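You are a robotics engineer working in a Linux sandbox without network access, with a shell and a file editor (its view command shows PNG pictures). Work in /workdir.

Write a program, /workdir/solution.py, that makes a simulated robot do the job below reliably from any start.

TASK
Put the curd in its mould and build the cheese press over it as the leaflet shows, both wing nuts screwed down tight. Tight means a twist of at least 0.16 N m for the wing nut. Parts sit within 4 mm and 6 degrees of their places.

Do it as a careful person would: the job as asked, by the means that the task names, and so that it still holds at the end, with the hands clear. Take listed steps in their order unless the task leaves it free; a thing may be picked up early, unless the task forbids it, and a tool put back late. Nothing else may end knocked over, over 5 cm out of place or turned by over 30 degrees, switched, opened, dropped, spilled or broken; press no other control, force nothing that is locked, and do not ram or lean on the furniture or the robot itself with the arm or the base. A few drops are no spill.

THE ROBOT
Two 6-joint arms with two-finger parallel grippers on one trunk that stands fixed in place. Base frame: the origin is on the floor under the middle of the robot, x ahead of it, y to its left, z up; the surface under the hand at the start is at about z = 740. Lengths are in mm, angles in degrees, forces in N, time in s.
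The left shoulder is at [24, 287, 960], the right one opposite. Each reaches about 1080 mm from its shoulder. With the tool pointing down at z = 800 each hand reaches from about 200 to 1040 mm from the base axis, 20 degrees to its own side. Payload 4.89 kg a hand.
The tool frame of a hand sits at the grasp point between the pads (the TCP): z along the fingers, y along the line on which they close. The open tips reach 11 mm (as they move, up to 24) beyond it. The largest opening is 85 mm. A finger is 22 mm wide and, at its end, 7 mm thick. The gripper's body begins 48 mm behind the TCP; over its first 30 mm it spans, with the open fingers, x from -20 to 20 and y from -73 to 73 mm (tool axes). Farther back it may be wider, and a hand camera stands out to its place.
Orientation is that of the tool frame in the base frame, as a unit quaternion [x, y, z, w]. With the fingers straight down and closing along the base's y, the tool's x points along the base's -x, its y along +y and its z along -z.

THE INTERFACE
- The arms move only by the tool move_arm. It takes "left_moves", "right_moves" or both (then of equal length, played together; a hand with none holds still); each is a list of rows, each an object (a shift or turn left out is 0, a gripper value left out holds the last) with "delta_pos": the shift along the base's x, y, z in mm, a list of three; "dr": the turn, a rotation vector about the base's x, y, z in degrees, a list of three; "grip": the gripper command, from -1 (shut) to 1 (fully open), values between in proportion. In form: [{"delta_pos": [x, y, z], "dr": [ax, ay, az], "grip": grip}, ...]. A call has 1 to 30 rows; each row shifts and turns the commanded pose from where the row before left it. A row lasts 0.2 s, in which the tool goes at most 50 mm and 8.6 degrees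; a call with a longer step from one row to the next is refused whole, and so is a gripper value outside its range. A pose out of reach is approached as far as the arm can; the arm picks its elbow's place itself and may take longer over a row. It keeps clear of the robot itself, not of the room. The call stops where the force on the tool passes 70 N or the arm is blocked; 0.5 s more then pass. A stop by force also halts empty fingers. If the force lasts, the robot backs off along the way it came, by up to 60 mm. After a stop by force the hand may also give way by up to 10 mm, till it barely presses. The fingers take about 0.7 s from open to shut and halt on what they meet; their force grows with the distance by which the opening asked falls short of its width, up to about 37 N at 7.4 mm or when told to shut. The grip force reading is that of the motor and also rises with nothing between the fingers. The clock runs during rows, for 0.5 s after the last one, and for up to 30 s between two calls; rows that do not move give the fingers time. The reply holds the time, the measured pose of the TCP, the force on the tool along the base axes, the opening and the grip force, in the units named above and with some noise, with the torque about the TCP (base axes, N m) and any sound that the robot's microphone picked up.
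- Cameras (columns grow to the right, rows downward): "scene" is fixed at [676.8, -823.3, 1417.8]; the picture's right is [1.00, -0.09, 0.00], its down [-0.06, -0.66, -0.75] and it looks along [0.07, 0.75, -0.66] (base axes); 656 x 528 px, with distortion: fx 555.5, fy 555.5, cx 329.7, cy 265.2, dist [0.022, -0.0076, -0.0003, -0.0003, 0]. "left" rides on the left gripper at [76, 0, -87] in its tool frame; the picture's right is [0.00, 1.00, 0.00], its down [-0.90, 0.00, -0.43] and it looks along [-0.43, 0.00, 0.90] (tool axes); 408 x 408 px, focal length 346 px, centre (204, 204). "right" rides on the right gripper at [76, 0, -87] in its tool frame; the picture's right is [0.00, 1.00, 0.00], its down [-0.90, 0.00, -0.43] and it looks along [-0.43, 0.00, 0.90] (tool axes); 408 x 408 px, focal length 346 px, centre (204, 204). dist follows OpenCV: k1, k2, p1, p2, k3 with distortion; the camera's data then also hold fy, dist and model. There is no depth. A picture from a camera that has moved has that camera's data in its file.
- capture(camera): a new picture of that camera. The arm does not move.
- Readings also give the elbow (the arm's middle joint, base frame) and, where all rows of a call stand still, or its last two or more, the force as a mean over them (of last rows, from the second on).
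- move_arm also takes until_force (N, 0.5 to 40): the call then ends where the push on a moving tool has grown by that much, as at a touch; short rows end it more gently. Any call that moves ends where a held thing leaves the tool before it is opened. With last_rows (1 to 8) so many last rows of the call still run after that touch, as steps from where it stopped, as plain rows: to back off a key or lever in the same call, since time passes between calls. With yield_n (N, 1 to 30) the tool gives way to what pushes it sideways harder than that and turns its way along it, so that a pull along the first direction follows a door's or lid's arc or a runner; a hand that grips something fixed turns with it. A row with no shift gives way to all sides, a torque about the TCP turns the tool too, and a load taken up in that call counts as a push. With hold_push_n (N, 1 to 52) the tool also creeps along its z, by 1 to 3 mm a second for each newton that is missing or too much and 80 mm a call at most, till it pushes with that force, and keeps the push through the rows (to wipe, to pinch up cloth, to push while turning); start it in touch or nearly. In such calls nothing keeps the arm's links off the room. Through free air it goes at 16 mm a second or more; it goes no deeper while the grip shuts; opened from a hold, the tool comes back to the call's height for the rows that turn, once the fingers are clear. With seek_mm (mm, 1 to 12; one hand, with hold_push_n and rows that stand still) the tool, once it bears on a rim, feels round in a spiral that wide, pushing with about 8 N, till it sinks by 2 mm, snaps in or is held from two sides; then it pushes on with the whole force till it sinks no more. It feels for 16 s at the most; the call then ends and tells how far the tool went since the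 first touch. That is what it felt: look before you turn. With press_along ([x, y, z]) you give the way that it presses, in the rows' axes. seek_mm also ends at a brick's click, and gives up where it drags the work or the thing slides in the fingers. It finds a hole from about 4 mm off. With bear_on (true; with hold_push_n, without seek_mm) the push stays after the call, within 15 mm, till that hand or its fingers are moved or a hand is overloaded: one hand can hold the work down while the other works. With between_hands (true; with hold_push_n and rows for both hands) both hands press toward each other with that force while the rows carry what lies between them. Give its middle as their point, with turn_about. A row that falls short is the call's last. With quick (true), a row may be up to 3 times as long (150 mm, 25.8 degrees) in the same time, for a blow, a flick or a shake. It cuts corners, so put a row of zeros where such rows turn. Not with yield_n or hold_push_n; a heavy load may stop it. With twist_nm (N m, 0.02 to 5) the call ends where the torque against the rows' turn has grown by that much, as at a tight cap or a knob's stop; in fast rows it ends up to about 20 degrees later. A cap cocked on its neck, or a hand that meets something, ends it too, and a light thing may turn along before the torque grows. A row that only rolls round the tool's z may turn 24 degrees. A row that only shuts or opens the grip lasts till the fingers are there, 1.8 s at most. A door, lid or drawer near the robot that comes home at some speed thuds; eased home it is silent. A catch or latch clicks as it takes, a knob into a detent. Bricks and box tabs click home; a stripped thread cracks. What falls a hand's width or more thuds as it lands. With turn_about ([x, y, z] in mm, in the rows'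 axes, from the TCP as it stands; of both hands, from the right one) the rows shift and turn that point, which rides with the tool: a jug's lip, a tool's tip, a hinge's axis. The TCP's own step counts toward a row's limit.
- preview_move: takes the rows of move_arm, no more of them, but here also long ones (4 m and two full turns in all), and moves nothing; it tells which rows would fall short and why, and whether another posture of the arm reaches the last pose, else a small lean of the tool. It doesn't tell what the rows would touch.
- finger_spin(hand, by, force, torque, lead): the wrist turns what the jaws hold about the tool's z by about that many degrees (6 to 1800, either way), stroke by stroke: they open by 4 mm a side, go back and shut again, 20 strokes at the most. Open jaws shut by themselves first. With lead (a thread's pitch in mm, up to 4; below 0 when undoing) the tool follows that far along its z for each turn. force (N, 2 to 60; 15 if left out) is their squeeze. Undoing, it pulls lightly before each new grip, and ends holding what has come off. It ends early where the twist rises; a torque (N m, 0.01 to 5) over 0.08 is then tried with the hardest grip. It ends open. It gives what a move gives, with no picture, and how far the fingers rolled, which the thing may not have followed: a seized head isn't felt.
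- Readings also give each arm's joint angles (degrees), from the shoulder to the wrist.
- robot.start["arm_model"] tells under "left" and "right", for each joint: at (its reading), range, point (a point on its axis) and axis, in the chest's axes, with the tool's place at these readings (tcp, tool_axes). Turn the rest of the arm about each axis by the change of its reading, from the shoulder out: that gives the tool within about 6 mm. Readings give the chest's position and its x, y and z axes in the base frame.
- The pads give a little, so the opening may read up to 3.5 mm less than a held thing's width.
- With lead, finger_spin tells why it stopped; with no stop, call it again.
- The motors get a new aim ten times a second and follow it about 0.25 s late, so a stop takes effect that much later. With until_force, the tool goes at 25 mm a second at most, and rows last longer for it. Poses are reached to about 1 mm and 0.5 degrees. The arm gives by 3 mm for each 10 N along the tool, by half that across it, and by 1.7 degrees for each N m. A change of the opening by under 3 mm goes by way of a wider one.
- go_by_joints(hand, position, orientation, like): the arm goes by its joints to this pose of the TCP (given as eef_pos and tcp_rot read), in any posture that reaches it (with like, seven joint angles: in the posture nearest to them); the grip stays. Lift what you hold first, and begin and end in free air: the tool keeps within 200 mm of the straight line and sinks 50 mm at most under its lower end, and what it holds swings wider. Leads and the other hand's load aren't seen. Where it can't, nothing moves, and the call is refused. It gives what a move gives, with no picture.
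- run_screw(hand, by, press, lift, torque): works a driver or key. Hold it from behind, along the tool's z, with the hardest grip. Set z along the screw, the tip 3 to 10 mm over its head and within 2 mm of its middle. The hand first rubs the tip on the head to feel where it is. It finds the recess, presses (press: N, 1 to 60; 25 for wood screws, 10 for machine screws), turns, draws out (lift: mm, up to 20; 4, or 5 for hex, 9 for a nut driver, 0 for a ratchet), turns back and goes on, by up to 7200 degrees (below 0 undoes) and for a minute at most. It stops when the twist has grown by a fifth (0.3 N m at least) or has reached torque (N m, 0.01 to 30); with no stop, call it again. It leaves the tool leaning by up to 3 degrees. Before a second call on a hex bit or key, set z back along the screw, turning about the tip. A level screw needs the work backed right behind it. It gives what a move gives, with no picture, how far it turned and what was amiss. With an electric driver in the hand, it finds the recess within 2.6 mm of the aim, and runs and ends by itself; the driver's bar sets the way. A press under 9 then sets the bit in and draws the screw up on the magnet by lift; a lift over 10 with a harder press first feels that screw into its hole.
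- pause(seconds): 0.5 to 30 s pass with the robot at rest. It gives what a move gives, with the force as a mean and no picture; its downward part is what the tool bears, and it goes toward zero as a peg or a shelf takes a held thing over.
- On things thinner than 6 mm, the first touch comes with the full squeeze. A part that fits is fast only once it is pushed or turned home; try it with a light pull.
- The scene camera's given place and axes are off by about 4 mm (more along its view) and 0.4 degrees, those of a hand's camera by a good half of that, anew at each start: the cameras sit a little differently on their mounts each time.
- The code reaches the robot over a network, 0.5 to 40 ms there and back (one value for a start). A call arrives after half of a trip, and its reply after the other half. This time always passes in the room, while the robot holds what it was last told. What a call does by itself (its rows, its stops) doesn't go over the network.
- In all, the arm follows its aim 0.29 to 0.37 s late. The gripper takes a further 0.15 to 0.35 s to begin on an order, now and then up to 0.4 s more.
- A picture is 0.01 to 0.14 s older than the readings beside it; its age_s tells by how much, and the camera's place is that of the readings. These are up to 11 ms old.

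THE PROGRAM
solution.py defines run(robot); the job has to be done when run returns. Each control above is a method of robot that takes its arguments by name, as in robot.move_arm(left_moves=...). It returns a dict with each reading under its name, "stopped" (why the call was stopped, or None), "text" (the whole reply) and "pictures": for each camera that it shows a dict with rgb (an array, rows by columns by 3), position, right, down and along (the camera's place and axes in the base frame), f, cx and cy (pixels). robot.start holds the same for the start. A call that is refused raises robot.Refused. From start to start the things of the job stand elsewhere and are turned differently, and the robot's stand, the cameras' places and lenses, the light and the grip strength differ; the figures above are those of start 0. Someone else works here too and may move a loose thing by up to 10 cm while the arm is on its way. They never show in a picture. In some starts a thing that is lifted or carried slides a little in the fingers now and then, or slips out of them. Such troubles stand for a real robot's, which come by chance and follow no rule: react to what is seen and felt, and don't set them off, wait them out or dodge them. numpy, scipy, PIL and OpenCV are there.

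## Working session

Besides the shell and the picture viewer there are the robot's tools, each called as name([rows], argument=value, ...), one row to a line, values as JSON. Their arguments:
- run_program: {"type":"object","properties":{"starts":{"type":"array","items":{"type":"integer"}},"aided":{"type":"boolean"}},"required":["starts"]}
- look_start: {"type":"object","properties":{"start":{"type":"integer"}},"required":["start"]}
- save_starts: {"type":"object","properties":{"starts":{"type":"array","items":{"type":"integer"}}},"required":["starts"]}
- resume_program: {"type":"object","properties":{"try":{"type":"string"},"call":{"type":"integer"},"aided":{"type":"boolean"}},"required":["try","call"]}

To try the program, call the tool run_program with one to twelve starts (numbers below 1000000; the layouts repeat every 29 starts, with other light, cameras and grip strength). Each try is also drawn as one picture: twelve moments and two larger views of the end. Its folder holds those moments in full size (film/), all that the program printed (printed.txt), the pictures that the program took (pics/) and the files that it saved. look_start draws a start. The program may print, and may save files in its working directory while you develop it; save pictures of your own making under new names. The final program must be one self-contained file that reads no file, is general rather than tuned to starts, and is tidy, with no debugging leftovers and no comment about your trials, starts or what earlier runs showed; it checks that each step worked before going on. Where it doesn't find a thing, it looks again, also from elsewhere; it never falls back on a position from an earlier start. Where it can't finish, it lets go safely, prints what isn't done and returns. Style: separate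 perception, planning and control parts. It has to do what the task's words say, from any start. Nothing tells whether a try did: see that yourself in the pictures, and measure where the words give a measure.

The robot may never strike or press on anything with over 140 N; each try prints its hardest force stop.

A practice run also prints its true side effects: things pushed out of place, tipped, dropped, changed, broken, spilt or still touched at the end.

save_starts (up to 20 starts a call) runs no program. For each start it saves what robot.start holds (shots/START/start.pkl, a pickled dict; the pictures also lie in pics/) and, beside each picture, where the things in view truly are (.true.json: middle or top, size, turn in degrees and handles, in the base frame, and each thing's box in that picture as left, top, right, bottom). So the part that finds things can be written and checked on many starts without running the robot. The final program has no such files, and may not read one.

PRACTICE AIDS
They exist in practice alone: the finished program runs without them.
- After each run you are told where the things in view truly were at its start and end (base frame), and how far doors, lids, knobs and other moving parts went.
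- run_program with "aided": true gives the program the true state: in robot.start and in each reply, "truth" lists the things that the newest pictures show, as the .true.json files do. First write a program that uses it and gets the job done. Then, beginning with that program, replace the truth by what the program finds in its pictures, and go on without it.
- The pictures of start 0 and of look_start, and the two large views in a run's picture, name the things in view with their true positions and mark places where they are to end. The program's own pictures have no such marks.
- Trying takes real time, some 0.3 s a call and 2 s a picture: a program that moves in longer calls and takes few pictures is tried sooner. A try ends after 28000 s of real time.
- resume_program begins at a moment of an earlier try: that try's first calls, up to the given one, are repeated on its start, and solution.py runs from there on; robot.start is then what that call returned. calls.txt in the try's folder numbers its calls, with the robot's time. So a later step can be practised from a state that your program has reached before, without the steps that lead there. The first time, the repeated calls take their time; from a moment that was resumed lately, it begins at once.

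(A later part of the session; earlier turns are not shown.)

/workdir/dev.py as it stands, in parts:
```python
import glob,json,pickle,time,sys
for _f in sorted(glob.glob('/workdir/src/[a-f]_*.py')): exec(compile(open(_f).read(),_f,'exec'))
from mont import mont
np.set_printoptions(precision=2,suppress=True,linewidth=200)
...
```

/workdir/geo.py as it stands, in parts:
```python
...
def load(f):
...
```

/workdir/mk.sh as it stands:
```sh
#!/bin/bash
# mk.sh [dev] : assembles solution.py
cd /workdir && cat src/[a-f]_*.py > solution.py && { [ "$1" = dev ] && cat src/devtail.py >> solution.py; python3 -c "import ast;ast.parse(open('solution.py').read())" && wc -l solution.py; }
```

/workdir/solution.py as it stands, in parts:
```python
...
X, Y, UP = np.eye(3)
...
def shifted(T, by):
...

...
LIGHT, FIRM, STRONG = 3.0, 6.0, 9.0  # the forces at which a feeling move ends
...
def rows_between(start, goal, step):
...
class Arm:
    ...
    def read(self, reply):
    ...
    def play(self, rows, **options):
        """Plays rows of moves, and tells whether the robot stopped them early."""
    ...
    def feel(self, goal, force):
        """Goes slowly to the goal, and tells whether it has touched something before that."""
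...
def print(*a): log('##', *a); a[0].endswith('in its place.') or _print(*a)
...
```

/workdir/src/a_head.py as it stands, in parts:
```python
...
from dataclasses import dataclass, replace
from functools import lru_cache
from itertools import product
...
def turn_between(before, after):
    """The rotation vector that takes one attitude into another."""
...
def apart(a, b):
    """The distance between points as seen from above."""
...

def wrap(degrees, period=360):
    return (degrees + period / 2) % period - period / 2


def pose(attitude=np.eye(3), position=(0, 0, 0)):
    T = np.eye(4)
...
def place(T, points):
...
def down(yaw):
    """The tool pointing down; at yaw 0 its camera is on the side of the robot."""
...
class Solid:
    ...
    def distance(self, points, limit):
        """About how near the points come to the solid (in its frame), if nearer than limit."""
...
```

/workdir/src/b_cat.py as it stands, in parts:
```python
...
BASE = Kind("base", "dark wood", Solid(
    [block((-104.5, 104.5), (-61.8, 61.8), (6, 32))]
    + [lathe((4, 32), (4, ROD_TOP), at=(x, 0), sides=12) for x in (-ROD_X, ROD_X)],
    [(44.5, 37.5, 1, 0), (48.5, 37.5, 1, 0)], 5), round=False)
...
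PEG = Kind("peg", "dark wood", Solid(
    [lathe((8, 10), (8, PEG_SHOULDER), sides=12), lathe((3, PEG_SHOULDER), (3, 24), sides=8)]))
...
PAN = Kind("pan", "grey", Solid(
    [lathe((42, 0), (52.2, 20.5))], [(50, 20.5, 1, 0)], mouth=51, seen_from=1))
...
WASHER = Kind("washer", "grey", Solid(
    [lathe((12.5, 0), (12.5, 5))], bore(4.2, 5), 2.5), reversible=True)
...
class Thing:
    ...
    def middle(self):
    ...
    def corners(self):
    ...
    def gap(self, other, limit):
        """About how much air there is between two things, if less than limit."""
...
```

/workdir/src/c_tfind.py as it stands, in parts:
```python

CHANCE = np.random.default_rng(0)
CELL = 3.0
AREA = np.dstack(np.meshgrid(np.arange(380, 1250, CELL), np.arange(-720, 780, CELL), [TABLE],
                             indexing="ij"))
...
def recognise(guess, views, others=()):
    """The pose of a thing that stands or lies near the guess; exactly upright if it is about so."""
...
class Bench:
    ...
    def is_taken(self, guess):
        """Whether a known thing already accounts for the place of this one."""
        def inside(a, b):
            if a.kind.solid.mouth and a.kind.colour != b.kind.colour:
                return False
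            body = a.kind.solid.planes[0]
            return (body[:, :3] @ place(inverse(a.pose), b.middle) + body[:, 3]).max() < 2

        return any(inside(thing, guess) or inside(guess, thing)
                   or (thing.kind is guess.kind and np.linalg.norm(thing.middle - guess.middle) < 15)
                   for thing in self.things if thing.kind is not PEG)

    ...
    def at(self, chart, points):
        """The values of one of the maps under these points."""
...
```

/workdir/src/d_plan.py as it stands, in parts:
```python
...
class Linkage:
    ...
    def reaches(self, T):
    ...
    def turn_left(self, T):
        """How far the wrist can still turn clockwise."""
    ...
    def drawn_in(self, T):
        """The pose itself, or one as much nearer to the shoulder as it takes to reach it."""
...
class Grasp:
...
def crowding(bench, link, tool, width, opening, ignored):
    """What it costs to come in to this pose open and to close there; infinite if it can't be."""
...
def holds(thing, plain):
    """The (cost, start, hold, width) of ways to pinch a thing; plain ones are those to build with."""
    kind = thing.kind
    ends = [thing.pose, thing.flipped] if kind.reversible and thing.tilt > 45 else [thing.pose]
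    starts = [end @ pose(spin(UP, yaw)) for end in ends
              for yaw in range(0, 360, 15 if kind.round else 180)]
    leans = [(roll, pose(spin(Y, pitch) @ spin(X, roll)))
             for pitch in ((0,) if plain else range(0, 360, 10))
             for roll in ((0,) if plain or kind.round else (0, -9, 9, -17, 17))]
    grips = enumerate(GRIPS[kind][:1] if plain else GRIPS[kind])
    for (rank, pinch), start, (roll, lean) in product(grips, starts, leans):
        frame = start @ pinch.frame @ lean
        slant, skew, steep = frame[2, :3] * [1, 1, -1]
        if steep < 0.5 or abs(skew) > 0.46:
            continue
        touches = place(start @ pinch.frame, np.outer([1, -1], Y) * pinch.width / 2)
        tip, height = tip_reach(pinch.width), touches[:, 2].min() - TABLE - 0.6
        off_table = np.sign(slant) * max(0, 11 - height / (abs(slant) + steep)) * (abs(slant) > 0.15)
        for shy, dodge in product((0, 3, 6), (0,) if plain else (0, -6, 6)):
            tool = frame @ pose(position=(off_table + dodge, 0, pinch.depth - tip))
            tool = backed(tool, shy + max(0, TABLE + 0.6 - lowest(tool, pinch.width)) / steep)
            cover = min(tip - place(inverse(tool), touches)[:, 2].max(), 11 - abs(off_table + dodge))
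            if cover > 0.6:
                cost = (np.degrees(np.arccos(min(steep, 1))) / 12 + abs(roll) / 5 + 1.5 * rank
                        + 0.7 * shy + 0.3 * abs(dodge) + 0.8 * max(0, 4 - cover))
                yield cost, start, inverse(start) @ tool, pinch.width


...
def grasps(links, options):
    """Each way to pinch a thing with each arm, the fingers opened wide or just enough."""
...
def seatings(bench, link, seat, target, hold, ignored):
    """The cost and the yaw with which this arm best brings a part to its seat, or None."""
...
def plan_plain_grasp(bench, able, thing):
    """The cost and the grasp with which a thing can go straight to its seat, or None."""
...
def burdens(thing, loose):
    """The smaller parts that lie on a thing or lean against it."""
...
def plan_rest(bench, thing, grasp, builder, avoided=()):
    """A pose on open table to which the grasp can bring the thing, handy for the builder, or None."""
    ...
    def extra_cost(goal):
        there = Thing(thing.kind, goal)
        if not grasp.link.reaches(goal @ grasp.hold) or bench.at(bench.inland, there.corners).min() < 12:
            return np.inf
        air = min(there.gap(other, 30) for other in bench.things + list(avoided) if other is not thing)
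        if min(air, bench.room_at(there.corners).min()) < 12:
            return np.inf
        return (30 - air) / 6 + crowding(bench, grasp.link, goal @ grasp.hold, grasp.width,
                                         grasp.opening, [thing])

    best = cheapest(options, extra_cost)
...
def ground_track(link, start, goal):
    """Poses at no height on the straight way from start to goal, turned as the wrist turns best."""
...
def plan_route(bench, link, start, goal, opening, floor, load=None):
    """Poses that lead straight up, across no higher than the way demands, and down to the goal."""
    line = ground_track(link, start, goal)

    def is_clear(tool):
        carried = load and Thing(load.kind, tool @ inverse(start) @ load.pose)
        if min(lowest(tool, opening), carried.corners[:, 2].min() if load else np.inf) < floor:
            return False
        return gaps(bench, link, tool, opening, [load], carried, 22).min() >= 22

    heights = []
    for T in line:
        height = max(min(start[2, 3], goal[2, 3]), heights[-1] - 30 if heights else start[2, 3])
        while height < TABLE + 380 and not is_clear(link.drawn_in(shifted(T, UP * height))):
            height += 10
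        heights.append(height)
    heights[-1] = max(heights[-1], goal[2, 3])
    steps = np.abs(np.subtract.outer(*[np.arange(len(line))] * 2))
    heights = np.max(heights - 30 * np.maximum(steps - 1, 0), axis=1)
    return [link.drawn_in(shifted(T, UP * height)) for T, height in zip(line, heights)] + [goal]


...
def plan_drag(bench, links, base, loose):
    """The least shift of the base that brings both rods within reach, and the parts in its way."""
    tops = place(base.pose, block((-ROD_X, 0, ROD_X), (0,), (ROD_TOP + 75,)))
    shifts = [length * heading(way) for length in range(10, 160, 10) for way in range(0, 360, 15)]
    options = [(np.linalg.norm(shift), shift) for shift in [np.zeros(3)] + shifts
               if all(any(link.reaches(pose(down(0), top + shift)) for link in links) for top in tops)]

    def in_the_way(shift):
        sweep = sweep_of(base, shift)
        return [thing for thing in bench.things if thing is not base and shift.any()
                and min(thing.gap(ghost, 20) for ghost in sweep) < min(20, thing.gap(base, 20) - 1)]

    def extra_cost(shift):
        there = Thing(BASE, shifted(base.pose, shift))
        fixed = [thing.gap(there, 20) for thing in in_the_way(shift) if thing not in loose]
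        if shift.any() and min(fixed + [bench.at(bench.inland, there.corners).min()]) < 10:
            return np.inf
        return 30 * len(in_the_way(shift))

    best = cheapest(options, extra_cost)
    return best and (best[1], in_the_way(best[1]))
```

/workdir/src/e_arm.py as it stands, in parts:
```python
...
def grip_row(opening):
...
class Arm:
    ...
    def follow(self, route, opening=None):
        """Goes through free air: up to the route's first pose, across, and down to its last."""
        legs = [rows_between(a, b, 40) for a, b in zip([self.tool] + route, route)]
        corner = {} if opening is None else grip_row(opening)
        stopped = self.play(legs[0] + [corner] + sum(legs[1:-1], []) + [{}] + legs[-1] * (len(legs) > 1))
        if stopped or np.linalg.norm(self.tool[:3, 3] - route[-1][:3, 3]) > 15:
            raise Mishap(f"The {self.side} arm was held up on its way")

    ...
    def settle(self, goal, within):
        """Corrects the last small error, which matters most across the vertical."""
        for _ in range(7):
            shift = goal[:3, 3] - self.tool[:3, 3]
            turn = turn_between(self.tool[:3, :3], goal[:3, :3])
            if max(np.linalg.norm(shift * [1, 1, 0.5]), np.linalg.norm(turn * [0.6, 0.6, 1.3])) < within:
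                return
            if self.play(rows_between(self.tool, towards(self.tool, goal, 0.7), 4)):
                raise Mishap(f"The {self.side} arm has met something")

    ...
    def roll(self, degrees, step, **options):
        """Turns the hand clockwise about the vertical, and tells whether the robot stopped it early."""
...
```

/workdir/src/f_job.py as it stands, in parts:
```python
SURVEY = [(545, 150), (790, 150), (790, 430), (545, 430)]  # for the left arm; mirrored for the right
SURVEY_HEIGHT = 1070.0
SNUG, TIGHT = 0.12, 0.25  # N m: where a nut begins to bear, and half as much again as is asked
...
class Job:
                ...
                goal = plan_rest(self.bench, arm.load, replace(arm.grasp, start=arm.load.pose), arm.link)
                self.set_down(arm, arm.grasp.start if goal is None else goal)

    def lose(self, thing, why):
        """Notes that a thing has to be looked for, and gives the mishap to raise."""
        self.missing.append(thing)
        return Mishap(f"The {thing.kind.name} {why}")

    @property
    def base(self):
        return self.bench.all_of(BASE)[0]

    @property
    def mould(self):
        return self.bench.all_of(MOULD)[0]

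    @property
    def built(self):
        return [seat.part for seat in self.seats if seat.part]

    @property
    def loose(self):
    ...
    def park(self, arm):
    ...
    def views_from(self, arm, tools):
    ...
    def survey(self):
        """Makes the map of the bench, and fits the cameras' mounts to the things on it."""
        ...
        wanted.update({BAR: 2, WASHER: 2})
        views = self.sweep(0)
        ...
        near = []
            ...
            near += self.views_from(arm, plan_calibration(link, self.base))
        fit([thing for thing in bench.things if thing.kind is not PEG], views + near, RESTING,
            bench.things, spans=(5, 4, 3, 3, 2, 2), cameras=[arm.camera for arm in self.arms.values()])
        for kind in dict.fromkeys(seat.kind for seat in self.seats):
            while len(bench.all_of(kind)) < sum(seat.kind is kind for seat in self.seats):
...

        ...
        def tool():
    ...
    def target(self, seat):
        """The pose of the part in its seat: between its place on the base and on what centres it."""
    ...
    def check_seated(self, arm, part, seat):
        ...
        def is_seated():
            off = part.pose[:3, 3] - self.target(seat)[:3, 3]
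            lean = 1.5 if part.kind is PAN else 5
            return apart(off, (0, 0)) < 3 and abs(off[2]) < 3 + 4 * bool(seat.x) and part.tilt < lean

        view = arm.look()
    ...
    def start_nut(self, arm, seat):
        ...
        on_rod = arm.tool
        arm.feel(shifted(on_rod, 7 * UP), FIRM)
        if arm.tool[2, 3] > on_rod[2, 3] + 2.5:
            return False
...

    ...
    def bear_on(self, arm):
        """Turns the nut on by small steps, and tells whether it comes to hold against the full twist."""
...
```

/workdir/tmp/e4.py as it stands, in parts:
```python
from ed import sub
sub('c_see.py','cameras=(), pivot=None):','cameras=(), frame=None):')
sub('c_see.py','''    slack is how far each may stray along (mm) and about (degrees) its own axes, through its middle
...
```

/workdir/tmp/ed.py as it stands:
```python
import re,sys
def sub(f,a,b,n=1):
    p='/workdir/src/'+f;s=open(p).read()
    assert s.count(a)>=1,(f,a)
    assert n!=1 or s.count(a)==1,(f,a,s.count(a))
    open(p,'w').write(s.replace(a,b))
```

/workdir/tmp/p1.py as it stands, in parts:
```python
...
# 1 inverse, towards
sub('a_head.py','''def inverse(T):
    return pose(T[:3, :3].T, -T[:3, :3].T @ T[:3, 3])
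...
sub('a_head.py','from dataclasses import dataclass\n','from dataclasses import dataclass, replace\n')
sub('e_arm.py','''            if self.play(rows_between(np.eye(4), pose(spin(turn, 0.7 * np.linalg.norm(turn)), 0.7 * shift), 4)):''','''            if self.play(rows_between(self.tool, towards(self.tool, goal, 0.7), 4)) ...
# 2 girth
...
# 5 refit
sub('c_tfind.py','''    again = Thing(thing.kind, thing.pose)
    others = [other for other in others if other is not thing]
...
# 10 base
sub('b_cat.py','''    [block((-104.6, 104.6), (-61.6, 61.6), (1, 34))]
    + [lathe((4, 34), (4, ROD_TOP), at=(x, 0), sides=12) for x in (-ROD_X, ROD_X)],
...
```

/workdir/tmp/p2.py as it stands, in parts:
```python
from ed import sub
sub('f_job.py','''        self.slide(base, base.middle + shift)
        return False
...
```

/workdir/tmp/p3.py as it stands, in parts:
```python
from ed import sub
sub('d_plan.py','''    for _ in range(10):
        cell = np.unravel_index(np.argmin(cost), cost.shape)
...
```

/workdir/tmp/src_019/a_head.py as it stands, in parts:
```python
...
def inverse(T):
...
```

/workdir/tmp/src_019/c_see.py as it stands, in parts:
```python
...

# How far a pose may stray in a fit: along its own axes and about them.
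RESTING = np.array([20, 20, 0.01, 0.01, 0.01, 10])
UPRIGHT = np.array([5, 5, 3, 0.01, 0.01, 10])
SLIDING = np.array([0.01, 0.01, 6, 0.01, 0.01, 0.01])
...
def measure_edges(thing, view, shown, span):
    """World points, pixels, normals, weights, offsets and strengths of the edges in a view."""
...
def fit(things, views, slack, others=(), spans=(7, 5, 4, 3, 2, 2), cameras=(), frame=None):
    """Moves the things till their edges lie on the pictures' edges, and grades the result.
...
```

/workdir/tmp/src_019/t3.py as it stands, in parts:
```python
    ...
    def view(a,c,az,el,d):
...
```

```bash
cd /workdir; tail -n 2 tmp/m1.txt | cut -c1-300; for s in 12 26 27 28; do echo == $s; grep -B1 "UNTURNED" runs/020_start$s/log.txt | cut -c1-130; done; python3 tmp/q2.py 020
```

```text
13 cpu 30 sim 1367 calls 628 pics 134 baseL panL moulL curdL follL pushL barR >0 barL spriL(t0,l50,w18) >0 spriL spriR >0 spriL barR >0 barL washR >0 washL washR >0 washL nutR(t0,l10,w16) >0 nutL nutR >0 nutL OK []
14 cpu 22 sim 1171 calls 541 pics 110 baseL panL moulL curdL follL pushL barR >0 barL[g1.4] spriR spriR >0 spriL barR >0 barL washR washL[g0.8] nutL nutR(t0,l20,w42) >0 nutL OK []
== 12
 806.2 c487    r n1 d[-0.3 -0.1  0. ] a0.2  -> [605.  -16.1 983.2] F[ 0.5 -0.1 -0.3] M[0.02, 0.04, -0.02] w16.1 g28.7  
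 806.2 c487 ## UNTURNED nut judged True
--
 961.9 c579    r n2 d[0. 0. 7.] a0.0 {'until_force': 6.0} -> [707.3  99.7 987.9] F[-0.1 -0.4  0.3] M[0.04, -0.03, 0.01] w16.0 g28.
 961.9 c579 ## UNTURNED nut judged False
== 26
 913.9 c530    r n1 d[-0.1  0.   0.1] a0.0  -> [612.7  76.7 983.2] F[ 0.5 -0.3 -0.3] M[-0.02, -0.03, 0.01] w15.9 g24.9  
 913.9 c530 ## UNTURNED nut judged True
--
1074.0 c613    l n1 d[ 0.3 -0.4 -1. ] a0.1  -> [766.4  99.  983.4] F[1.8 3.1 0.8] M[0.06, -0.01, -0.01] w16.0 g24.3  
1074.0 c613 ## UNTURNED nut judged True
== 27
 807.5 c461    r n1 d[ 0.   0.  -0.1] a0.0  -> [ 704.6 -124.6  983.8] F[ 0.   0.2 -0.7] M[0.0, -0.01, 0.01] w15.6 g38.6  
 807.5 c461 ## UNTURNED nut judged True
--
 955.4 c544    r n1 d[0.5 0.  0. ] a0.4  -> [ 858.5 -127.6  983.1] F[ 0.  -0.7 -0.9] M[-0.06, 0.11, 0.03] w15.3 g38.4  
 955.4 c544 ## UNTURNED nut judged True
== 28
1191.3 c670    r n2 d[0. 0. 7.] a0.0 {'until_force': 6.0} -> [803.7 -14.5 988.4] F[-0.9 -0.8  0.4] M[0.02, 0.05, -0.01] w16.1 g26.
1191.3 c670 ## UNTURNED nut judged False
--
1330.3 c751    l n1 d[-0.5  0.4 -0.1] a0.3  -> [806.1 138.8 985.4] F[ 2.   1.7 -1.9] M[0.09, -0.01, -0.02] w14.7 g25.9  
1330.3 c751 ## UNTURNED nut judged True
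020_start12    0  -1 |  -1   0 |  -2  -1 |  -1  -2 |  -1  -1 |   0   0 |   0   0 |  -2  -1 |   0   0
020_start26    0  -1 |  -1  -2 |   0   0 |   0   2 |  -1   0 |  -1   0 |  -1  -1 |   0   1 |  -1  -1
020_start27    0   0 |  -2  -1 |  -1   0 |   0   0 |  -1   0 |   0   0 |   0   0 |  -1   0 |   0   0
020_start28    0   0 |  -3   0 |   0   1 |   0   1 |   0   1 |  -1   1 |   0   1 |  -2  -1 |  -1  -1
              pan     | mould   | m.after | curd    | m.foll  | foll    | push    | m.end   | p.end
mean [ 0.  -0.5 -1.8 -0.8 -0.8  0.  -0.2  0.2 -0.8  0.  -0.5  0.2 -0.2  0.  -1.2 -0.2 -0.5 -0.5]
std  [0.  0.5 0.8 0.8 0.8 0.7 0.4 1.5 0.4 0.7 0.5 0.4 0.4 0.7 0.8 0.8 0.5 0.5]
```

```bash
cd /workdir; for s in 12 26 27 28; do echo == $s; grep -E "(refit|recognise) [0-9.]+s mould|centre_mould|> slide|> check_seated +(curd|mould)|until_force': 25" runs/020_start$s/log.txt | cut -c1-150 | tail -n +3 | head -16; done
```

```text
== 12
 269.1 c136 > check_seated  mould mould
 270.1 c138   refit 0.0s mould q0.70 [654.8  43.4 815. ] z778.0 tilt0.0 yaw-11.3 | err[-0.2  0.4  0. ] foot778.0 tilt0 yaw137.0
 355.3 c177   refit 0.0s mould q0.68 [654.5  43.6 815. ] z778.0 tilt0.0 yaw-11.3 | err[-0.5  0.6  0. ] foot778.0 tilt0 yaw137.0
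 369.2 c189 > check_seated  curd curd
 370.2 c191   refit 0.0s mould q0.65 [654.3  42.1 815. ] z778.0 tilt0.0 yaw-11.3 | err[0.3 0.1 0. ] foot778.0 tilt0 yaw137.0
 370.2 c191 > centre_mould
 394.0 c204   refit 0.0s mould q0.64 [654.1  42.2 815. ] z778.0 tilt0.0 yaw-11.3 | err[0.1 0.2 0. ] foot778.0 tilt0 yaw137.0
== 26
 260.6 c127 > check_seated  mould mould
 261.7 c129   refit 0.0s mould q0.78 [689.3  85.8 815. ] z778.0 tilt0.0 yaw-21.7 | err[ 0.3 -0.2  0. ] foot778.0 tilt0 yaw-104.0
 284.6 c143   refit 0.0s mould q0.71 [689.2  85.7 815. ] z778.0 tilt0.0 yaw-21.7 | err[ 0.2 -0.3  0. ] foot778.0 tilt0 yaw-104.0
 298.4 c155 > check_seated  curd curd
 299.5 c157   refit 0.1s mould q0.72 [689.7  88.5 815. ] z778.0 tilt0.0 yaw-21.7 | err[-0.3  0.5  0. ] foot778.0 tilt0 yaw-104.0
 299.5 c157 > centre_mould
 322.2 c170   refit 0.0s mould q0.73 [689.9  88.4 815. ] z778.0 tilt0.0 yaw-21.7 | err[-0.1  0.4  0. ] foot778.0 tilt0 yaw-104.0
== 27
 279.8 c139 > check_seated  mould mould
 280.8 c141   refit 0.0s mould q0.72 [ 780.1 -127.2  815. ] z778.0 tilt0.0 yaw29.1 | err[ 0.1 -0.2  0. ] foot778.0 tilt0 yaw58.0
 300.8 c153   refit 0.0s mould q0.64 [ 779.7 -127.6  815. ] z778.0 tilt0.0 yaw29.1 | err[-0.3 -0.6  0. ] foot778.0 tilt0 yaw58.0
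 309.4 c159 > check_seated  curd curd
 310.4 c161   refit 0.0s mould q0.65 [ 779.8 -127.3  815. ] z778.0 tilt0.0 yaw29.1 | err[-0.2 -0.3  0. ] foot778.0 tilt0 yaw58.0
 310.4 c161 > centre_mould
 310.4 c161 > slide mould 
 313.9 c164   refit 0.1s mould q0.71 [ 779.9 -126.9  815. ] z778.0 tilt0.0 yaw29.1 | err[-0.1  0.1  0. ] foot778.0 tilt0 yaw58.0
 318.0 c167   refit 0.0s mould q0.73 [ 779.9 -127.1  815. ] z778.0 tilt0.0 yaw29.1 | err[-0.1 -0.1  0. ] foot778.0 tilt0 yaw58.0
 322.5 c171    r n1 d[1.8 1.2 0. ] a0.0 {'until_force': 25} -> [ 782.  -126.   837.1] F[-0.7 -0.7  2.7] M[0.0, 0.06, -0.01] w68.3 g38.1  
 343.9 c182   recognise 2.4s mould q0.69 [ 781.4 -126.5  815. ] z778.0 tilt0.0 yaw26.5 | err[ 0.4 -0.5  0. ] foot778.0 tilt0 yaw58.0
 343.9 c182 > centre_mould
 368.7 c196   refit 0.0s mould q0.65 [ 781.5 -126.5  815. ] z778.0 tilt0.0 yaw26.5 | err[ 0.5 -0.5  0. ] foot778.0 tilt0 yaw58.0
== 28
 273.7 c137 > check_seated  mould mould
 274.7 c139   refit 0.0s mould q0.68 [802.8  61.6 815. ] z778.0 tilt0.0 yaw-30.5 | err[ 0.8 -0.4  0. ] foot778.0 tilt0 yaw175.0
 369.1 c186   refit 0.0s mould q0.65 [802.6  61.7 815. ] z778.0 tilt0.0 yaw-30.5 | err[ 0.6 -0.3  0. ] foot778.0 tilt0 yaw175.0
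 381.4 c196 > check_seated  curd curd
 382.4 c198   refit 0.0s mould q0.67 [802.3  61.8 815. ] z778.0 tilt0.0 yaw-30.5 | err[ 0.3 -0.2  0. ] foot778.0 tilt0 yaw175.0
 382.4 c198 > centre_mould
 382.4 c198 > slide mould 
 386.7 c201   refit 0.0s mould q0.72 [802.5  62.  815. ] z778.0 tilt0.0 yaw-30.5 | err[0.5 0.  0. ] foot778.0 tilt0 yaw175.0
 391.6 c205   refit 0.0s mould q0.74 [802.6  62.  815. ] z778.0 tilt0.0 yaw-30.5 | err[ 0.6 -0.   0. ] foot778.0 tilt0 yaw175.0
 399.1 c212    r n1 d[2.4 1.1 0. ] a0.0 {'until_force': 25} -> [804.2  62.8 837.1] F[-1.2 -0.5  2.3] M[0.01, 0.0, 0.0] w67.9 g26.2  
 430.5 c225   recognise 2.5s mould q0.67 [804.6  62.9 815. ] z778.0 tilt0.0 yaw-25.3 | err[-0.4 -0.1  0. ] foot778.0 tilt0 yaw175.0
 430.5 c225 > centre_mould
 454.2 c239   refit 0.0s mould q0.66 [804.8  63.1 815. ] z778.0 tilt0.0 yaw-25.3 | err[-0.2  0.1  0. ] foot778.0 tilt0 yaw175.0
```

```bash
cd /workdir; for s in 12 26 27 28; do echo == $s; grep -B3 "UNTURNED" runs/020_start$s/log.txt | grep -E "a0.[01] \{|UNTURNED" | cut -c1-250; done
```

```text
== 12
 802.6 c484    r n1 d[0. 0. 0.] a0.1 {'hold_push_n': 4} -> [604.7 -16.2 983.2] F[-2.9 -2.4  4.1] M[-0.08, 0.07, 0.06] w16.1 g29.4  
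 803.8 c485    r n2 d[0. 0. 7.] a0.0 {'until_force': 6.0} -> [604.7 -16.2 983.4] F[-0.1 -0.9  0. ] M[-0.02, 0.0, -0.01] w16.1 g28.7 STOP stopped in row 2 (right hand): the force on the tool changed by as much as was asked; the commanded pose now lies
 806.2 c487 ## UNTURNED nut judged True
 960.0 c577    r n1 d[0. 0. 0.] a0.1 {'hold_push_n': 4} -> [707.9 100.6 983.5] F[2.7 3.1 3.6] M[0.02, 0.01, 0.0] w16.0 g28.6  
 960.8 c578    r n1 d[0. 0. 0.] a0.1 {'hold_push_n': 4} -> [707.9 100.6 983.5] F[2.5 2.2 2. ] M[-0.03, -0.01, 0.0] w16.0 g28.9  
 961.9 c579    r n2 d[0. 0. 7.] a0.0 {'until_force': 6.0} -> [707.3  99.7 987.9] F[-0.1 -0.4  0.3] M[0.04, -0.03, 0.01] w16.0 g28.5  
 961.9 c579 ## UNTURNED nut judged False
== 26
 910.3 c527    r n1 d[0. 0. 0.] a0.1 {'hold_push_n': 4} -> [612.7  76.7 983.3] F[-1.5 -0.9  5.5] M[-0.03, 0.02, -0.04] w15.9 g25.1  
 911.5 c528    r n2 d[0. 0. 7.] a0.0 {'until_force': 6.0} -> [612.6  76.7 983.6] F[0.3 0.6 0.1] M[0.02, 0.0, 0.01] w15.9 g24.8 STOP stopped in row 2 (right hand): the force on the tool changed by as much as was asked; the commanded pose now lies on t
 913.9 c530 ## UNTURNED nut judged True
1070.4 c610    l n1 d[0. 0. 0.] a0.1 {'hold_push_n': 4} -> [766.6  98.7 983. ] F[ 2.6 -1.4  3.4] M[0.05, -0.07, -0.02] w16.0 g25.1  
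1071.6 c611    l n2 d[0. 0. 7.] a0.0 {'until_force': 6.0} -> [766.3  99.1 984.2] F[ 0.5  1.  -0.2] M[0.04, -0.03, 0.01] w16.0 g24.5 STOP stopped in row 2 (left hand): the force on the tool changed by as much as was asked; the commanded pose now lies 
1074.0 c613 ## UNTURNED nut judged True
== 27
 803.9 c458    r n1 d[0. 0. 0.] a0.1 {'hold_push_n': 4} -> [ 704.7 -124.6  983.7] F[-0.3 -0.8  4.1] M[-0.06, 0.06, 0.04] w15.6 g38.8  
 805.1 c459    r n2 d[0. 0. 7.] a0.0 {'until_force': 6.0} -> [ 704.7 -124.6  984. ] F[-0.2 -0.3 -0.2] M[0.0, -0.01, -0.01] w15.6 g38.6 STOP stopped in row 2 (right hand): the force on the tool changed by as much as was asked; the commanded pose now l
 807.5 c461 ## UNTURNED nut judged True
 951.8 c541    r n1 d[0. 0. 0.] a0.1 {'hold_push_n': 4} -> [ 859.2 -127.5  983.1] F[ 2.6 -1.4  2.8] M[0.1, -0.1, 0.05] w15.4 g38.7  
 953.0 c542    r n2 d[0. 0. 7.] a0.0 {'until_force': 6.0} -> [ 858.7 -127.5  983.1] F[ 1.9 -0.7 -0.1] M[-0.03, 0.02, 0.02] w15.3 g38.9 STOP stopped in row 2 (right hand): the force on the tool changed by as much as was asked; the commanded pose now l
 955.4 c544 ## UNTURNED nut judged True
== 28
1189.3 c668    r n1 d[0. 0. 0.] a0.1 {'hold_push_n': 4} -> [804.2 -15.6 983.6] F[ 1.5 -1.4  2.9] M[-0.05, 0.0, 0.02] w16.1 g25.6  
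1190.2 c669    r n1 d[0. 0. 0.] a0.1 {'hold_push_n': 4} -> [804.2 -15.6 983.6] F[ 1.2 -2.3  3.1] M[-0.06, -0.02, 0.01] w16.1 g26.2  
1191.3 c670    r n2 d[0. 0. 7.] a0.0 {'until_force': 6.0} -> [803.7 -14.5 988.4] F[-0.9 -0.8  0.4] M[0.02, 0.05, -0.01] w16.1 g26.0  
1191.3 c670 ## UNTURNED nut judged False
1326.6 c748    l n1 d[0. 0. 0.] a0.1 {'hold_push_n': 4} -> [805.8 139.1 985.3] F[1.  3.9 4.6] M[0.09, 0.03, 0.03] w15.9 g25.7  
1327.9 c749    l n2 d[0. 0. 7.] a0.0 {'until_force': 6.0} -> [806.2 138.7 985.4] F[ 0.5  1.5 -0.4] M[0.02, 0.0, -0.03] w14.7 g25.9 STOP stopped in row 2 (left hand): the force on the tool changed by as much as was asked; the commanded pose now lies o
1330.3 c751 ## UNTURNED nut judged True
```

```bash
cd /workdir/tmp; cat > p4.py <<'EOF'
from ed import sub
sub('f_job.py','''        arm.feel(shifted(on_rod, 7 * UP), FIRM)
''','''        arm.play(rows_between(on_rod, shifted(on_rod, 2 * UP), 4))  # ends the push
        arm.feel(shifted(arm.tool, 5 * UP), LIGHT)
''')
EOF
python3 p4.py; cd ..; ./mk.sh; awk 'length>100{print FILENAME": "FNR": "length}' src/[a-f]_*.py | wc -l;  awk 'length>100' src/[a-f]_*.py | cut -c1-130; python3 - <<'EOF'
import ast,re
s=open('solution.py').read();t=ast.parse(s)
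names=[n.name for n in ast.walk(t) if isinstance(n,(ast.FunctionDef,ast.ClassDef))]+[x.id for n in t.body if isinstance(n,ast.Assign) for tt in n.targets for x in ast.walk(tt) if isinstance(x,ast.Name)]
print([n for n in names if len(re.findall(r'\b'+n+r'\b',s))<2])
EOF
```

```text
1988 solution.py
56
        return min(a.kind.solid.distance(place(inverse(a.pose) @ b.pose, b.kind.solid.points), limit)
    return values.reshape(-1, *image.shape[2:])[:len(flat)].reshape(*uv.shape[:-1], *image.shape[2:])
    """What is learnt about a hand camera: its true mount on the tool and the colour of the table."""
        self.texture = np.dstack([(red + green + blue) / 3, 1.5 * (red - green), 1.5 * (blue - green)])
            points, uv, normals, weights, offsets, strengths = measure_edges(thing, view, shown, wide)
            pull = np.column_stack([normals * view.focal, np.sum(normals * (view.centre - uv), axis=1)])
    outline = cv2.convexHull((16 * (corners[:, 1::-1] - origin[1::-1]) / CELL).round().astype(np.int32))
    options = sift(BASE, views, attitudes, base.middle + crowd * FLAT, np.array([1, 1, 0, 0, 0, 1]), 6)
        moved = [Thing(rider.kind, option.pose @ inverse(base.pose) @ rider.pose) for rider in riders]
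    return thing.distance([[*point[:2], thing.pose[2, 3] + 3], [*point[:2], thing.middle[2]]], 8) < 8
                   or (thing.kind is guess.kind and np.linalg.norm(thing.middle - guess.middle) < 15)
        alike = [thing for thing in self.things if thing.kind.colour == kind.colour and kind is not BASE]
            if needed and thing.quality > (0.62 if thing.kind is WASHER else 0.46) and not self.is_taken(thing):
        """How far points are from the wall and from the fixtures, which lean back and are not tall."""
    if askew.quality > slid.quality + 0.1 and np.linalg.norm(askew.corners - slid.corners, axis=1).max() > 4:
        bend = (out ** 2 + up ** 2 - self.UPPER ** 2 - self.FORE ** 2) / (2 * self.UPPER * self.FORE)
    """start is the part's pose, chosen among those that look alike; hold is the tool's pose in it."""
    """The (cost, start, hold, width) of ways to pinch a thing; plain ones are those to build with."""
        off_table = np.sign(slant) * max(0, 11 - height / (abs(slant) + steep)) * (abs(slant) > 0.15)
            cover = min(tip - place(inverse(tool), touches)[:, 2].max(), 11 - abs(off_table + dodge))
    """A pose on open table to which the grasp can bring the thing, handy for the builder, or None."""
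        if not grasp.link.reaches(goal @ grasp.hold) or bench.at(bench.inland, there.corners).min() < 12:
        air = min(there.gap(other, 30) for other in bench.things + list(avoided) if other is not thing)
            options.append((cost + lean / 25 + rest.tilt / 7 + 14 * (rest.tilt > 25), start, hold, width))
    options = [(cost + 2 * (grasp.link is not builder), grasp) for cost, grasp in grasps(links, options)]
    return [link.drawn_in(shifted(T, UP * height)) for T in ground_track(link, start, goal)] + [goal]
    count = int(max(apart(start[:3, 3], goal[:3, 3]) / 30, max(abs(last[5] - first[5]) - 30, turn) / 8)) + 2
               if all(any(link.reaches(pose(down(0), top + shift)) for link in links) for top in tops)]
        stopped = self.play(legs[0] + [corner] + sum(legs[1:-1], []) + [{}] + legs[-1] * (len(legs) > 1))
            if max(np.linalg.norm(shift * [1, 1, 0.5]), np.linalg.norm(turn * [0.6, 0.6, 1.3])) < within:
        """Turns the hand clockwise about the vertical, and tells whether the robot stopped it early."""
SURVEY = [(545, 150), (790, 150), (790, 430), (545, 430)]  # for the left arm; mirrored for the right
                goal = plan_rest(self.bench, arm.load, replace(arm.grasp, start=arm.load.pose), arm.link)
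        """Pictures of the whole table; each further sweep takes them from other places and sides."""
                pose(down(turn), (x + shift[0] * bool(number), link.side * y + shift[1], SURVEY_HEIGHT))
            bench.things, spans=(5, 4, 3, 3, 2, 2), cameras=[arm.camera for arm in self.arms.values()])
        link = min(plans, key=lambda link: apart(link.shoulder, guess.middle) - 300 * len(plans[link]))
        return recognise(guess, views, self.bench.things) if views else Thing(guess.kind, guess.pose)
        """Sets of pictures to search in: those at hand, from around a point, and of the whole table."""
        """Brings the open fingers in from where they stand ready, and tells whether they got there."""
        """Whether the view shows how the load sits in the fingers; if so, the grasp is corrected."""
        """Lowers the load straight down to a level, and tells whether it has touched before that."""
        """Moves a part to open table, handy for the arm that will build it in; tells whether it could."""
        able = self.able(seat) or {link: apart(link.shoulder, self.base.middle) for link in self.arms}
        """The pose of the part in its seat: between its place on the base and on what centres it."""
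        """Picks up a part as it is built in and gives the arm; or moves one to make that possible."""
        plans = {part: plan_plain_grasp(self.bench, able, part) for part in loose if part.kind is seat.kind}
        parts = sorted(plans, key=lambda part: (plans[part] or [100])[0] + 20 * len(burdens(part, loose)))
            movers += parts + [other for other in loose if other not in parts and other.gap(part, 40) < 40]
        seating = seatings(self.bench, arm.link, seat, self.target(seat), grasp.hold, self.built + [part])
            return apart(off, (0, 0)) < 3 and abs(off[2]) < 3 + 4 * bool(seat.x) and part.tilt < lean
        """Turns the nut on the rod's tip, and tells by a light pull whether the thread has caught."""
                tight = arm.roll(link.turn_left(arm.tool), step, twist_nm=SNUG) and self.bear_on(arm)
        """Turns the nut on by small steps, and tells whether it comes to hold against the full twist."""
        """Brings open fingers round a nut that is on its rod, and gives the arm that they are on."""
        for step in [self.empty_hands] + [lambda arm=arm: self.park(arm) for arm in self.arms.values()]:
['wrap', 'run']
```

```bash
cd /workdir/tmp; cat > p5.py <<'EOF'
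from ed import sub
sub('a_head.py','''def wrap(degrees, period=360):
    return (degrees + period / 2) % period - period / 2


''','')
sub('b_cat.py','''        return min(a.kind.solid.distance(place(inverse(a.pose) @ b.pose, b.kind.solid.points), limit)
                   for a, b in ((self, other), (other, self)))
''','''        return min(self.distance(other.points, limit), other.distance(self.points, limit))
''')
sub('b_cat.py','''    @property
    def tilt(self):''','''    @property
    def points(self):
        return place(self.pose, self.kind.solid.points)

    @property
    def tilt(self):''')
f='c_see.py'
sub(f,'''    return values.reshape(-1, *image.shape[2:])[:len(flat)].reshape(*uv.shape[:-1], *image.shape[2:])
''','''    channels = image.shape[2:]
    return values.reshape(-1, *channels)[:len(flat)].reshape(*uv.shape[:-1], *channels)
''')
sub(f,'"""What is learnt about a hand camera: its true mount on the tool and the colour of the table."""','"""What is learnt about a hand camera: its true mount and how it sees the table\'s colour."""')
sub(f,'''        self.texture = np.dstack([(red + green + blue) / 3, 1.5 * (red - green), 1.5 * (blue - green)])
''','''        grey = (red + green + blue) / 3
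        self.texture = np.dstack([grey, 1.5 * (red - green), 1.5 * (blue - green)])
''')
sub(f,'''            points, uv, normals, weights, offsets, strengths = measure_edges(thing, view, shown, wide)
''','''            points, uv, normals, weights, offsets, strengths = measure(thing, view, shown, wide)
''')
s=open('/workdir/src/'+f).read().replace('measure_edges(','measure(');open('/workdir/src/'+f,'w').write(s)
sub(f,'''            pull = np.column_stack([normals * view.focal, np.sum(normals * (view.centre - uv), axis=1)])
            pull /= local[:, 2:]
''','''            inward = np.sum(normals * (view.centre - uv), axis=1)
            pull = np.column_stack([normals * view.focal, inward]) / local[:, 2:]
''')
sub(f,'''

# How far a pose may stray''','''
# How far a pose may stray''')
f='c_tfind.py'
sub(f,'''    outline = cv2.convexHull((16 * (corners[:, 1::-1] - origin[1::-1]) / CELL).round().astype(np.int32))
''','''    sixteenths = 16 * (corners[:, 1::-1] - origin[1::-1]) / CELL
    outline = cv2.convexHull(sixteenths.round().astype(np.int32))
''')
sub(f,'''CHANCE = np.random.default_rng(0)
''','''CHANCE = np.random.default_rng(0)
IN_PLANE = np.array([1, 1, 0, 0, 0, 1])
''')
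s=open('/workdir/src/'+f).read().replace('np.array([1, 1, 0, 0, 0, 1]), ','IN_PLANE, ');open('/workdir/src/'+f,'w').write(s)
sub(f,'''        moved = [Thing(rider.kind, option.pose @ inverse(base.pose) @ rider.pose) for rider in riders]
''','''        move = option.pose @ inverse(base.pose)
        moved = [Thing(rider.kind, move @ rider.pose) for rider in riders]
''')
sub(f,'''    return thing.distance([[*point[:2], thing.pose[2, 3] + 3], [*point[:2], thing.middle[2]]], 8) < 8
''','''    heights = thing.pose[2, 3] + 3, thing.middle[2]
    return thing.distance([[*point[:2], z] for z in heights], 8) < 8
''')
sub(f,'''        return any(inside(thing, guess) or inside(guess, thing)
                   or (thing.kind is guess.kind and np.linalg.norm(thing.middle - guess.middle) < 15)
''','''        def same(a, b):
            return a.kind is b.kind and np.linalg.norm(a.middle - b.middle) < 15

        return any(inside(thing, guess) or inside(guess, thing) or same(thing, guess)
''')
sub(f,'''        alike = [thing for thing in self.things if thing.kind.colour == kind.colour and kind is not BASE]
''','''        alike = [thing for thing in self.things
                 if thing.kind.colour == kind.colour and kind is not BASE]
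''')
sub(f,'''            if needed and thing.quality > (0.62 if thing.kind is WASHER else 0.46) and not self.is_taken(thing):
''','''            sure = thing.quality > (0.62 if thing.kind is WASHER else 0.46)
            if needed and sure and not self.is_taken(thing):
''')
sub(f,'"""How far points are from the wall and from the fixtures, which lean back and are not tall."""','"""How far points are from the wall and from the fixtures, which are low and lean back."""')
sub(f,'''    if askew.quality > slid.quality + 0.1 and np.linalg.norm(askew.corners - slid.corners, axis=1).max() > 4:
''','''    difference = np.linalg.norm(askew.corners - slid.corners, axis=1).max()
    if askew.quality > slid.quality + 0.1 and difference > 4:
''')
f='d_plan.py'
sub(f,'''        bend = (out ** 2 + up ** 2 - self.UPPER ** 2 - self.FORE ** 2) / (2 * self.UPPER * self.FORE)
        elbow = np.arccos(np.clip(bend, -1, 1))
''','''        excess = out ** 2 + up ** 2 - self.UPPER ** 2 - self.FORE ** 2
        elbow = np.arccos(np.clip(excess / (2 * self.UPPER * self.FORE), -1, 1))
''')
sub(f,'''"""start is the part's pose, chosen among those that look alike; hold is the tool's pose in it."""''','''"""start is the part's pose, one of those that look alike; hold is the tool's pose in it."""''')
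sub(f,'''"""The (cost, start, hold, width) of ways to pinch a thing; plain ones are those to build with."""''','''"""The (cost, start, hold, width) of ways to pinch a thing; plain ones serve for building."""''')
sub(f,'''        off_table = np.sign(slant) * max(0, 11 - height / (abs(slant) + steep)) * (abs(slant) > 0.15)
''','''        aside = np.sign(slant) * max(0, 11 - height / (abs(slant) + steep)) * (abs(slant) > 0.15)
''')
sub(f,'position=(off_table + dodge, 0,','position=(aside + dodge, 0,')
sub(f,'11 - abs(off_table + dodge))','11 - abs(aside + dodge))')
sub(f,'"""A pose on open table to which the grasp can bring the thing, handy for the builder, or None."""','"""A pose on open table, handy for the builder, that the grasp can give the thing, or None."""')
sub(f,'''        there = Thing(thing.kind, goal)
        if not grasp.link.reaches(goal @ grasp.hold) or bench.at(bench.inland, there.corners).min() < 12:
            return np.inf
        air = min(there.gap(other, 30) for other in bench.things + list(avoided) if other is not thing)
''','''        there, tool = Thing(thing.kind, goal), goal @ grasp.hold
        if not grasp.link.reaches(tool) or bench.at(bench.inland, there.corners).min() < 12:
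            return np.inf
        air = min(there.gap(other, 30) for other in [*bench.things, *avoided] if other is not thing)
''')
sub(f,'''        return (30 - air) / 6 + crowding(bench, grasp.link, goal @ grasp.hold, grasp.width,
                                         grasp.opening, [thing])
''','''        crowded = crowding(bench, grasp.link, tool, grasp.width, grasp.opening, [thing])
        return (30 - air) / 6 + crowded
''')
sub(f,'''            options.append((cost + lean / 25 + rest.tilt / 7 + 14 * (rest.tilt > 25), start, hold, width))
    options = [(cost + 2 * (grasp.link is not builder), grasp) for cost, grasp in grasps(links, options)]
''','''            cost += lean / 25 + rest.tilt / 7 + 14 * (rest.tilt > 25)
            options.append((cost, start, hold, width))
    options = [(cost + 2 * (grasp.link is not builder), grasp)
               for cost, grasp in grasps(links, options)]
''')
sub(f,'''    return [link.drawn_in(shifted(T, UP * height)) for T in ground_track(link, start, goal)] + [goal]
''','''    line = ground_track(link, start, goal)
    return [link.drawn_in(shifted(T, UP * height)) for T in line] + [goal]
''')
sub(f,'''    count = int(max(apart(start[:3, 3], goal[:3, 3]) / 30, max(abs(last[5] - first[5]) - 30, turn) / 8)) + 2
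''','''    turn = max(turn, abs(last[5] - first[5]) - 30)
    count = int(max(apart(start[:3, 3], goal[:3, 3]) / 30, turn / 8)) + 2
''')
sub(f,'''    options = [(np.linalg.norm(shift), shift) for shift in [np.zeros(3)] + shifts
               if all(any(link.reaches(pose(down(0), top + shift)) for link in links) for top in tops)]

''','''
    def within_reach(point):
        return any(link.reaches(pose(down(0), point)) for link in links)

''')
sub(f,'''        return 30 * len(in_the_way(shift))

''','''        return 30 * len(in_the_way(shift))

    options = [(np.linalg.norm(shift), shift) for shift in [np.zeros(3)] + shifts
               if all(map(within_reach, tops + shift))]
''')
f='e_arm.py'
sub(f,'''        corner = {} if opening is None else grip_row(opening)
        stopped = self.play(legs[0] + [corner] + sum(legs[1:-1], []) + [{}] + legs[-1] * (len(legs) > 1))
''','''        corner = {} if opening is None else grip_row(opening)
        stopped = self.play(legs[0] + [corner] + sum(legs[1:-1], []) + [{}] + legs[-1])
''')
sub(f,'''            shift = goal[:3, 3] - self.tool[:3, 3]
            turn = turn_between(self.tool[:3, :3], goal[:3, :3])
            if max(np.linalg.norm(shift * [1, 1, 0.5]), np.linalg.norm(turn * [0.6, 0.6, 1.3])) < within:
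''','''            shift = (goal[:3, 3] - self.tool[:3, 3]) * [1, 1, 0.5]
            turn = turn_between(self.tool[:3, :3], goal[:3, :3]) * [0.6, 0.6, 1.3]
            if max(np.linalg.norm(shift), np.linalg.norm(turn)) < within:
''')
sub(f,'"""Turns the hand clockwise about the vertical, and tells whether the robot stopped it early."""','"""Turns the hand clockwise about the vertical, and tells whether it was stopped early."""')
f='f_job.py'
sub(f,'  # for the left arm; mirrored for the right','  # the right arm mirrors these')
sub(f,'''                goal = plan_rest(self.bench, arm.load, replace(arm.grasp, start=arm.load.pose), arm.link)
''','''                as_held = replace(arm.grasp, start=arm.load.pose)
                goal = plan_rest(self.bench, arm.load, as_held, arm.link)
''')
sub(f,'''        """Pictures of the whole table; each further sweep takes them from other places and sides."""
        turn, shift = [(0, (20, 20)), (70, (-50, 70)), (-70, (40, -70))][number]
''','''        """Pictures of the whole table; each further sweep takes them from other places."""
        turn, dx, dy = [(0, 0, 20), (70, -50, 70), (-70, 40, -70)][number]
''')
sub(f,'''                pose(down(turn), (x + shift[0] * bool(number), link.side * y + shift[1], SURVEY_HEIGHT))
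                for x, y in SURVEY])''','''                pose(down(turn), (x + dx, link.side * y + dy, SURVEY_HEIGHT)) for x, y in SURVEY])''')
sub(f,'''        fit([thing for thing in bench.things if thing.kind is not PEG], views + near, RESTING,
            bench.things, spans=(5, 4, 3, 3, 2, 2), cameras=[arm.camera for arm in self.arms.values()])
''','''        cameras = [arm.camera for arm in self.arms.values()]
        fit([thing for thing in bench.things if thing.kind is not PEG], views + near, RESTING,
            bench.things, spans=(5, 4, 3, 3, 2, 2), cameras=cameras)
''')
sub(f,'''        link = min(plans, key=lambda link: apart(link.shoulder, guess.middle) - 300 * len(plans[link]))
        views = self.views_from(self.arms[link], plans[link])
        return recognise(guess, views, self.bench.things) if views else Thing(guess.kind, guess.pose)
''','''        link = min(plans, key=lambda way: apart(way.shoulder, guess.middle) - 300 * len(plans[way]))
        if not plans[link]:
            return Thing(guess.kind, guess.pose)
        return recognise(guess, self.views_from(self.arms[link], plans[link]), self.bench.things)
''')
sub(f,'"""Sets of pictures to search in: those at hand, from around a point, and of the whole table."""','"""Sets of pictures to search in: those at hand, around a point, and of the whole table."""')
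sub(f,'"""Brings the open fingers in from where they stand ready, and tells whether they got there."""','"""Brings the open fingers in from where they stand ready; tells whether they got there."""')
sub(f,'"""Whether the view shows how the load sits in the fingers; if so, the grasp is corrected."""','"""Whether the view shows how the load sits in the fingers; the grasp is corrected by it."""'.replace('; the grasp is corrected by it',', which corrects the grasp'))
sub(f,'"""Lowers the load straight down to a level, and tells whether it has touched before that."""','"""Takes the load straight to a level, and tells whether it has touched before that."""')
sub(f,'''        """Moves a part to open table, handy for the arm that will build it in; tells whether it could."""''','''        """Moves a part to open table, handy for the arm that builds it in; tells if it could."""''')
sub(f,'''        able = self.able(seat) or {link: apart(link.shoulder, self.base.middle) for link in self.arms}
''','''        nearness = {link: apart(link.shoulder, self.base.middle) for link in self.arms}
        able = self.able(seat) or nearness
''')
sub(f,'"""The pose of the part in its seat: between its place on the base and on what centres it."""','"""The pose of the part in its seat, between the middles of the base and what centres it."""'.replace('The pose of the part in its seat,','The part\'s pose in its seat,'))
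sub(f,'"""Picks up a part as it is built in and gives the arm; or moves one to make that possible."""','"""Picks up a part as it is built in and gives the arm, or moves one to allow for that."""')
sub(f,'''        plans = {part: plan_plain_grasp(self.bench, able, part) for part in loose if part.kind is seat.kind}
        parts = sorted(plans, key=lambda part: (plans[part] or [100])[0] + 20 * len(burdens(part, loose)))
''','''        parts = [part for part in loose if part.kind is seat.kind]
        plans = {part: plan_plain_grasp(self.bench, able, part) for part in parts}
        parts.sort(key=lambda part: (plans[part] or [100])[0] + 20 * len(burdens(part, loose)))
''')
sub(f,'''            movers += parts + [other for other in loose if other not in parts and other.gap(part, 40) < 40]
''','''            near = [other for other in loose if other not in parts and other.gap(part, 40) < 40]
            movers += parts + near
''')
sub(f,'''        seating = seatings(self.bench, arm.link, seat, self.target(seat), grasp.hold, self.built + [part])
''','''        ignored = self.built + [part]
        seating = seatings(self.bench, arm.link, seat, self.target(seat), grasp.hold, ignored)
''')
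sub(f,'''            lean = 1.5 if part.kind is PAN else 5
            return apart(off, (0, 0)) < 3 and abs(off[2]) < 3 + 4 * bool(seat.x) and part.tilt < lean
''','''            level = part.tilt < (1.5 if part.kind is PAN else 5)
            return level and apart(off, (0, 0)) < 3 and abs(off[2]) < 3 + 4 * bool(seat.x)
''')
sub(f,'''"""Turns the nut on the rod's tip, and tells by a light pull whether the thread has caught."""''','''"""Turns the nut on the rod's tip, and tells by a light pull if the thread has caught."""''')
sub(f,'''                tight = arm.roll(link.turn_left(arm.tool), step, twist_nm=SNUG) and self.bear_on(arm)
''','''                snug = arm.roll(link.turn_left(arm.tool), step, twist_nm=SNUG)
                tight = snug and self.bear_on(arm)
''')
sub(f,'"""Turns the nut on by small steps, and tells whether it comes to hold against the full twist."""','"""Turns the nut on by small steps, and tells whether it comes to hold the full twist."""')
sub(f,'"""Brings open fingers round a nut that is on its rod, and gives the arm that they are on."""','"""Brings open fingers round a nut that is on its rod, and gives their arm."""')
sub(f,'''        for step in [self.empty_hands] + [lambda arm=arm: self.park(arm) for arm in self.arms.values()]:
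''','''        for step in [self.empty_hands] + [partial(self.park, arm) for arm in self.arms.values()]:
''')
sub('a_head.py','from functools import lru_cache','from functools import lru_cache, partial')
EOF
python3 p5.py; cd ..; grep -n "def wrap" dev.py >/dev/null || sed -i 's/^from mont import mont/from mont import mont\ndef wrap(degrees, period=360): return (degrees + period \/ 2) % period - period \/ 2/' dev.py
python3 - <<'EOF'
import re,glob
for f in sorted(glob.glob('/workdir/src/[a-f]_*.py')):
    s=open(f).read().strip('\n')+'\n'
    open(f,'w').write(('' if 'a_head' in f else '\n\n')+s)
EOF
./mk.sh; awk 'length>100' solution.py; python3 -m pyflakes solution.py 2>&1 | head; grep -n -c "" solution.py; python3 - <<'EOF'
import re
s=open('/workdir/solution.py').read()
print([s[:m.start()].count('\n') for m in re.finditer(r'\n\n\n\n',s)])
EOF
```

```text
2009 solution.py
python3.13: No module named pyflakes
2009
[]
```

```bash
cd /workdir; export OMP_NUM_THREADS=1 OPENBLAS_NUM_THREADS=1; (python3 tmp/mock.py 13 19 > tmp/m1.txt 2>&1 &) ; python3 tmp/mock.py 3 16 6 > tmp/m2.txt 2>&1; cat tmp/m1.txt tmp/m2.txt | sed -E 's/(pan|moul|curd|foll|push|bar|spri|wash|nut)[LR] //g; s/ calls [0-9]+ pics [0-9]+//' | cut -c1-200; python3 tmp/e1.py 020_start12 | head -3; ./mk.sh dev
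```

```text
13 cpu 33 sim 1369 baseL >0 spriL(t0,l50,w18) >0 >0 >0 >0 >0 nutR(t0,l10,w16) >0 >0 OK []
19 cpu 24 sim 1131 barR[g1.0] spriR(t89,l30,w18) >0 nutR(t92,l0,w19) >90 nutR(t118,l0,w23) >118 nutR(t90,l11,w42) >20 nutR(t118,l48,w42) >10 OK []
3 cpu 36 sim 1151 nutR(t29,l3,w16) >0 >0 >0 nutR(t0,l20,w42) >0 OK []
16 cpu 31 sim 1216 >0 baseR >0 nutL(t87,l9,w42) >20 >0 nutR(t0,l10,w16) >0 OK []
6 cpu 21 sim 1129 baseR >0 >0 >0 OK []
bar check_seated         2 q old/new 0.83 0.83  bias x 0.55 0.58 rms [0.67 0.7  0.28] max [0.81 0.82 0.29] minq [0.82 0.82]
bar put_on               3 q old/new 0.87 0.87  bias x 0.42 0.41 rms [0.62 0.59 0.27] max [0.9  0.88 0.32] minq [0.85 0.85]
curd check_seated        1 q old/new 0.85 0.85  bias x 0.29 0.29 rms [0.3  0.29 0.37] max [0.3  0.29 0.37] minq [0.85 0.85]
2071 solution.py
```

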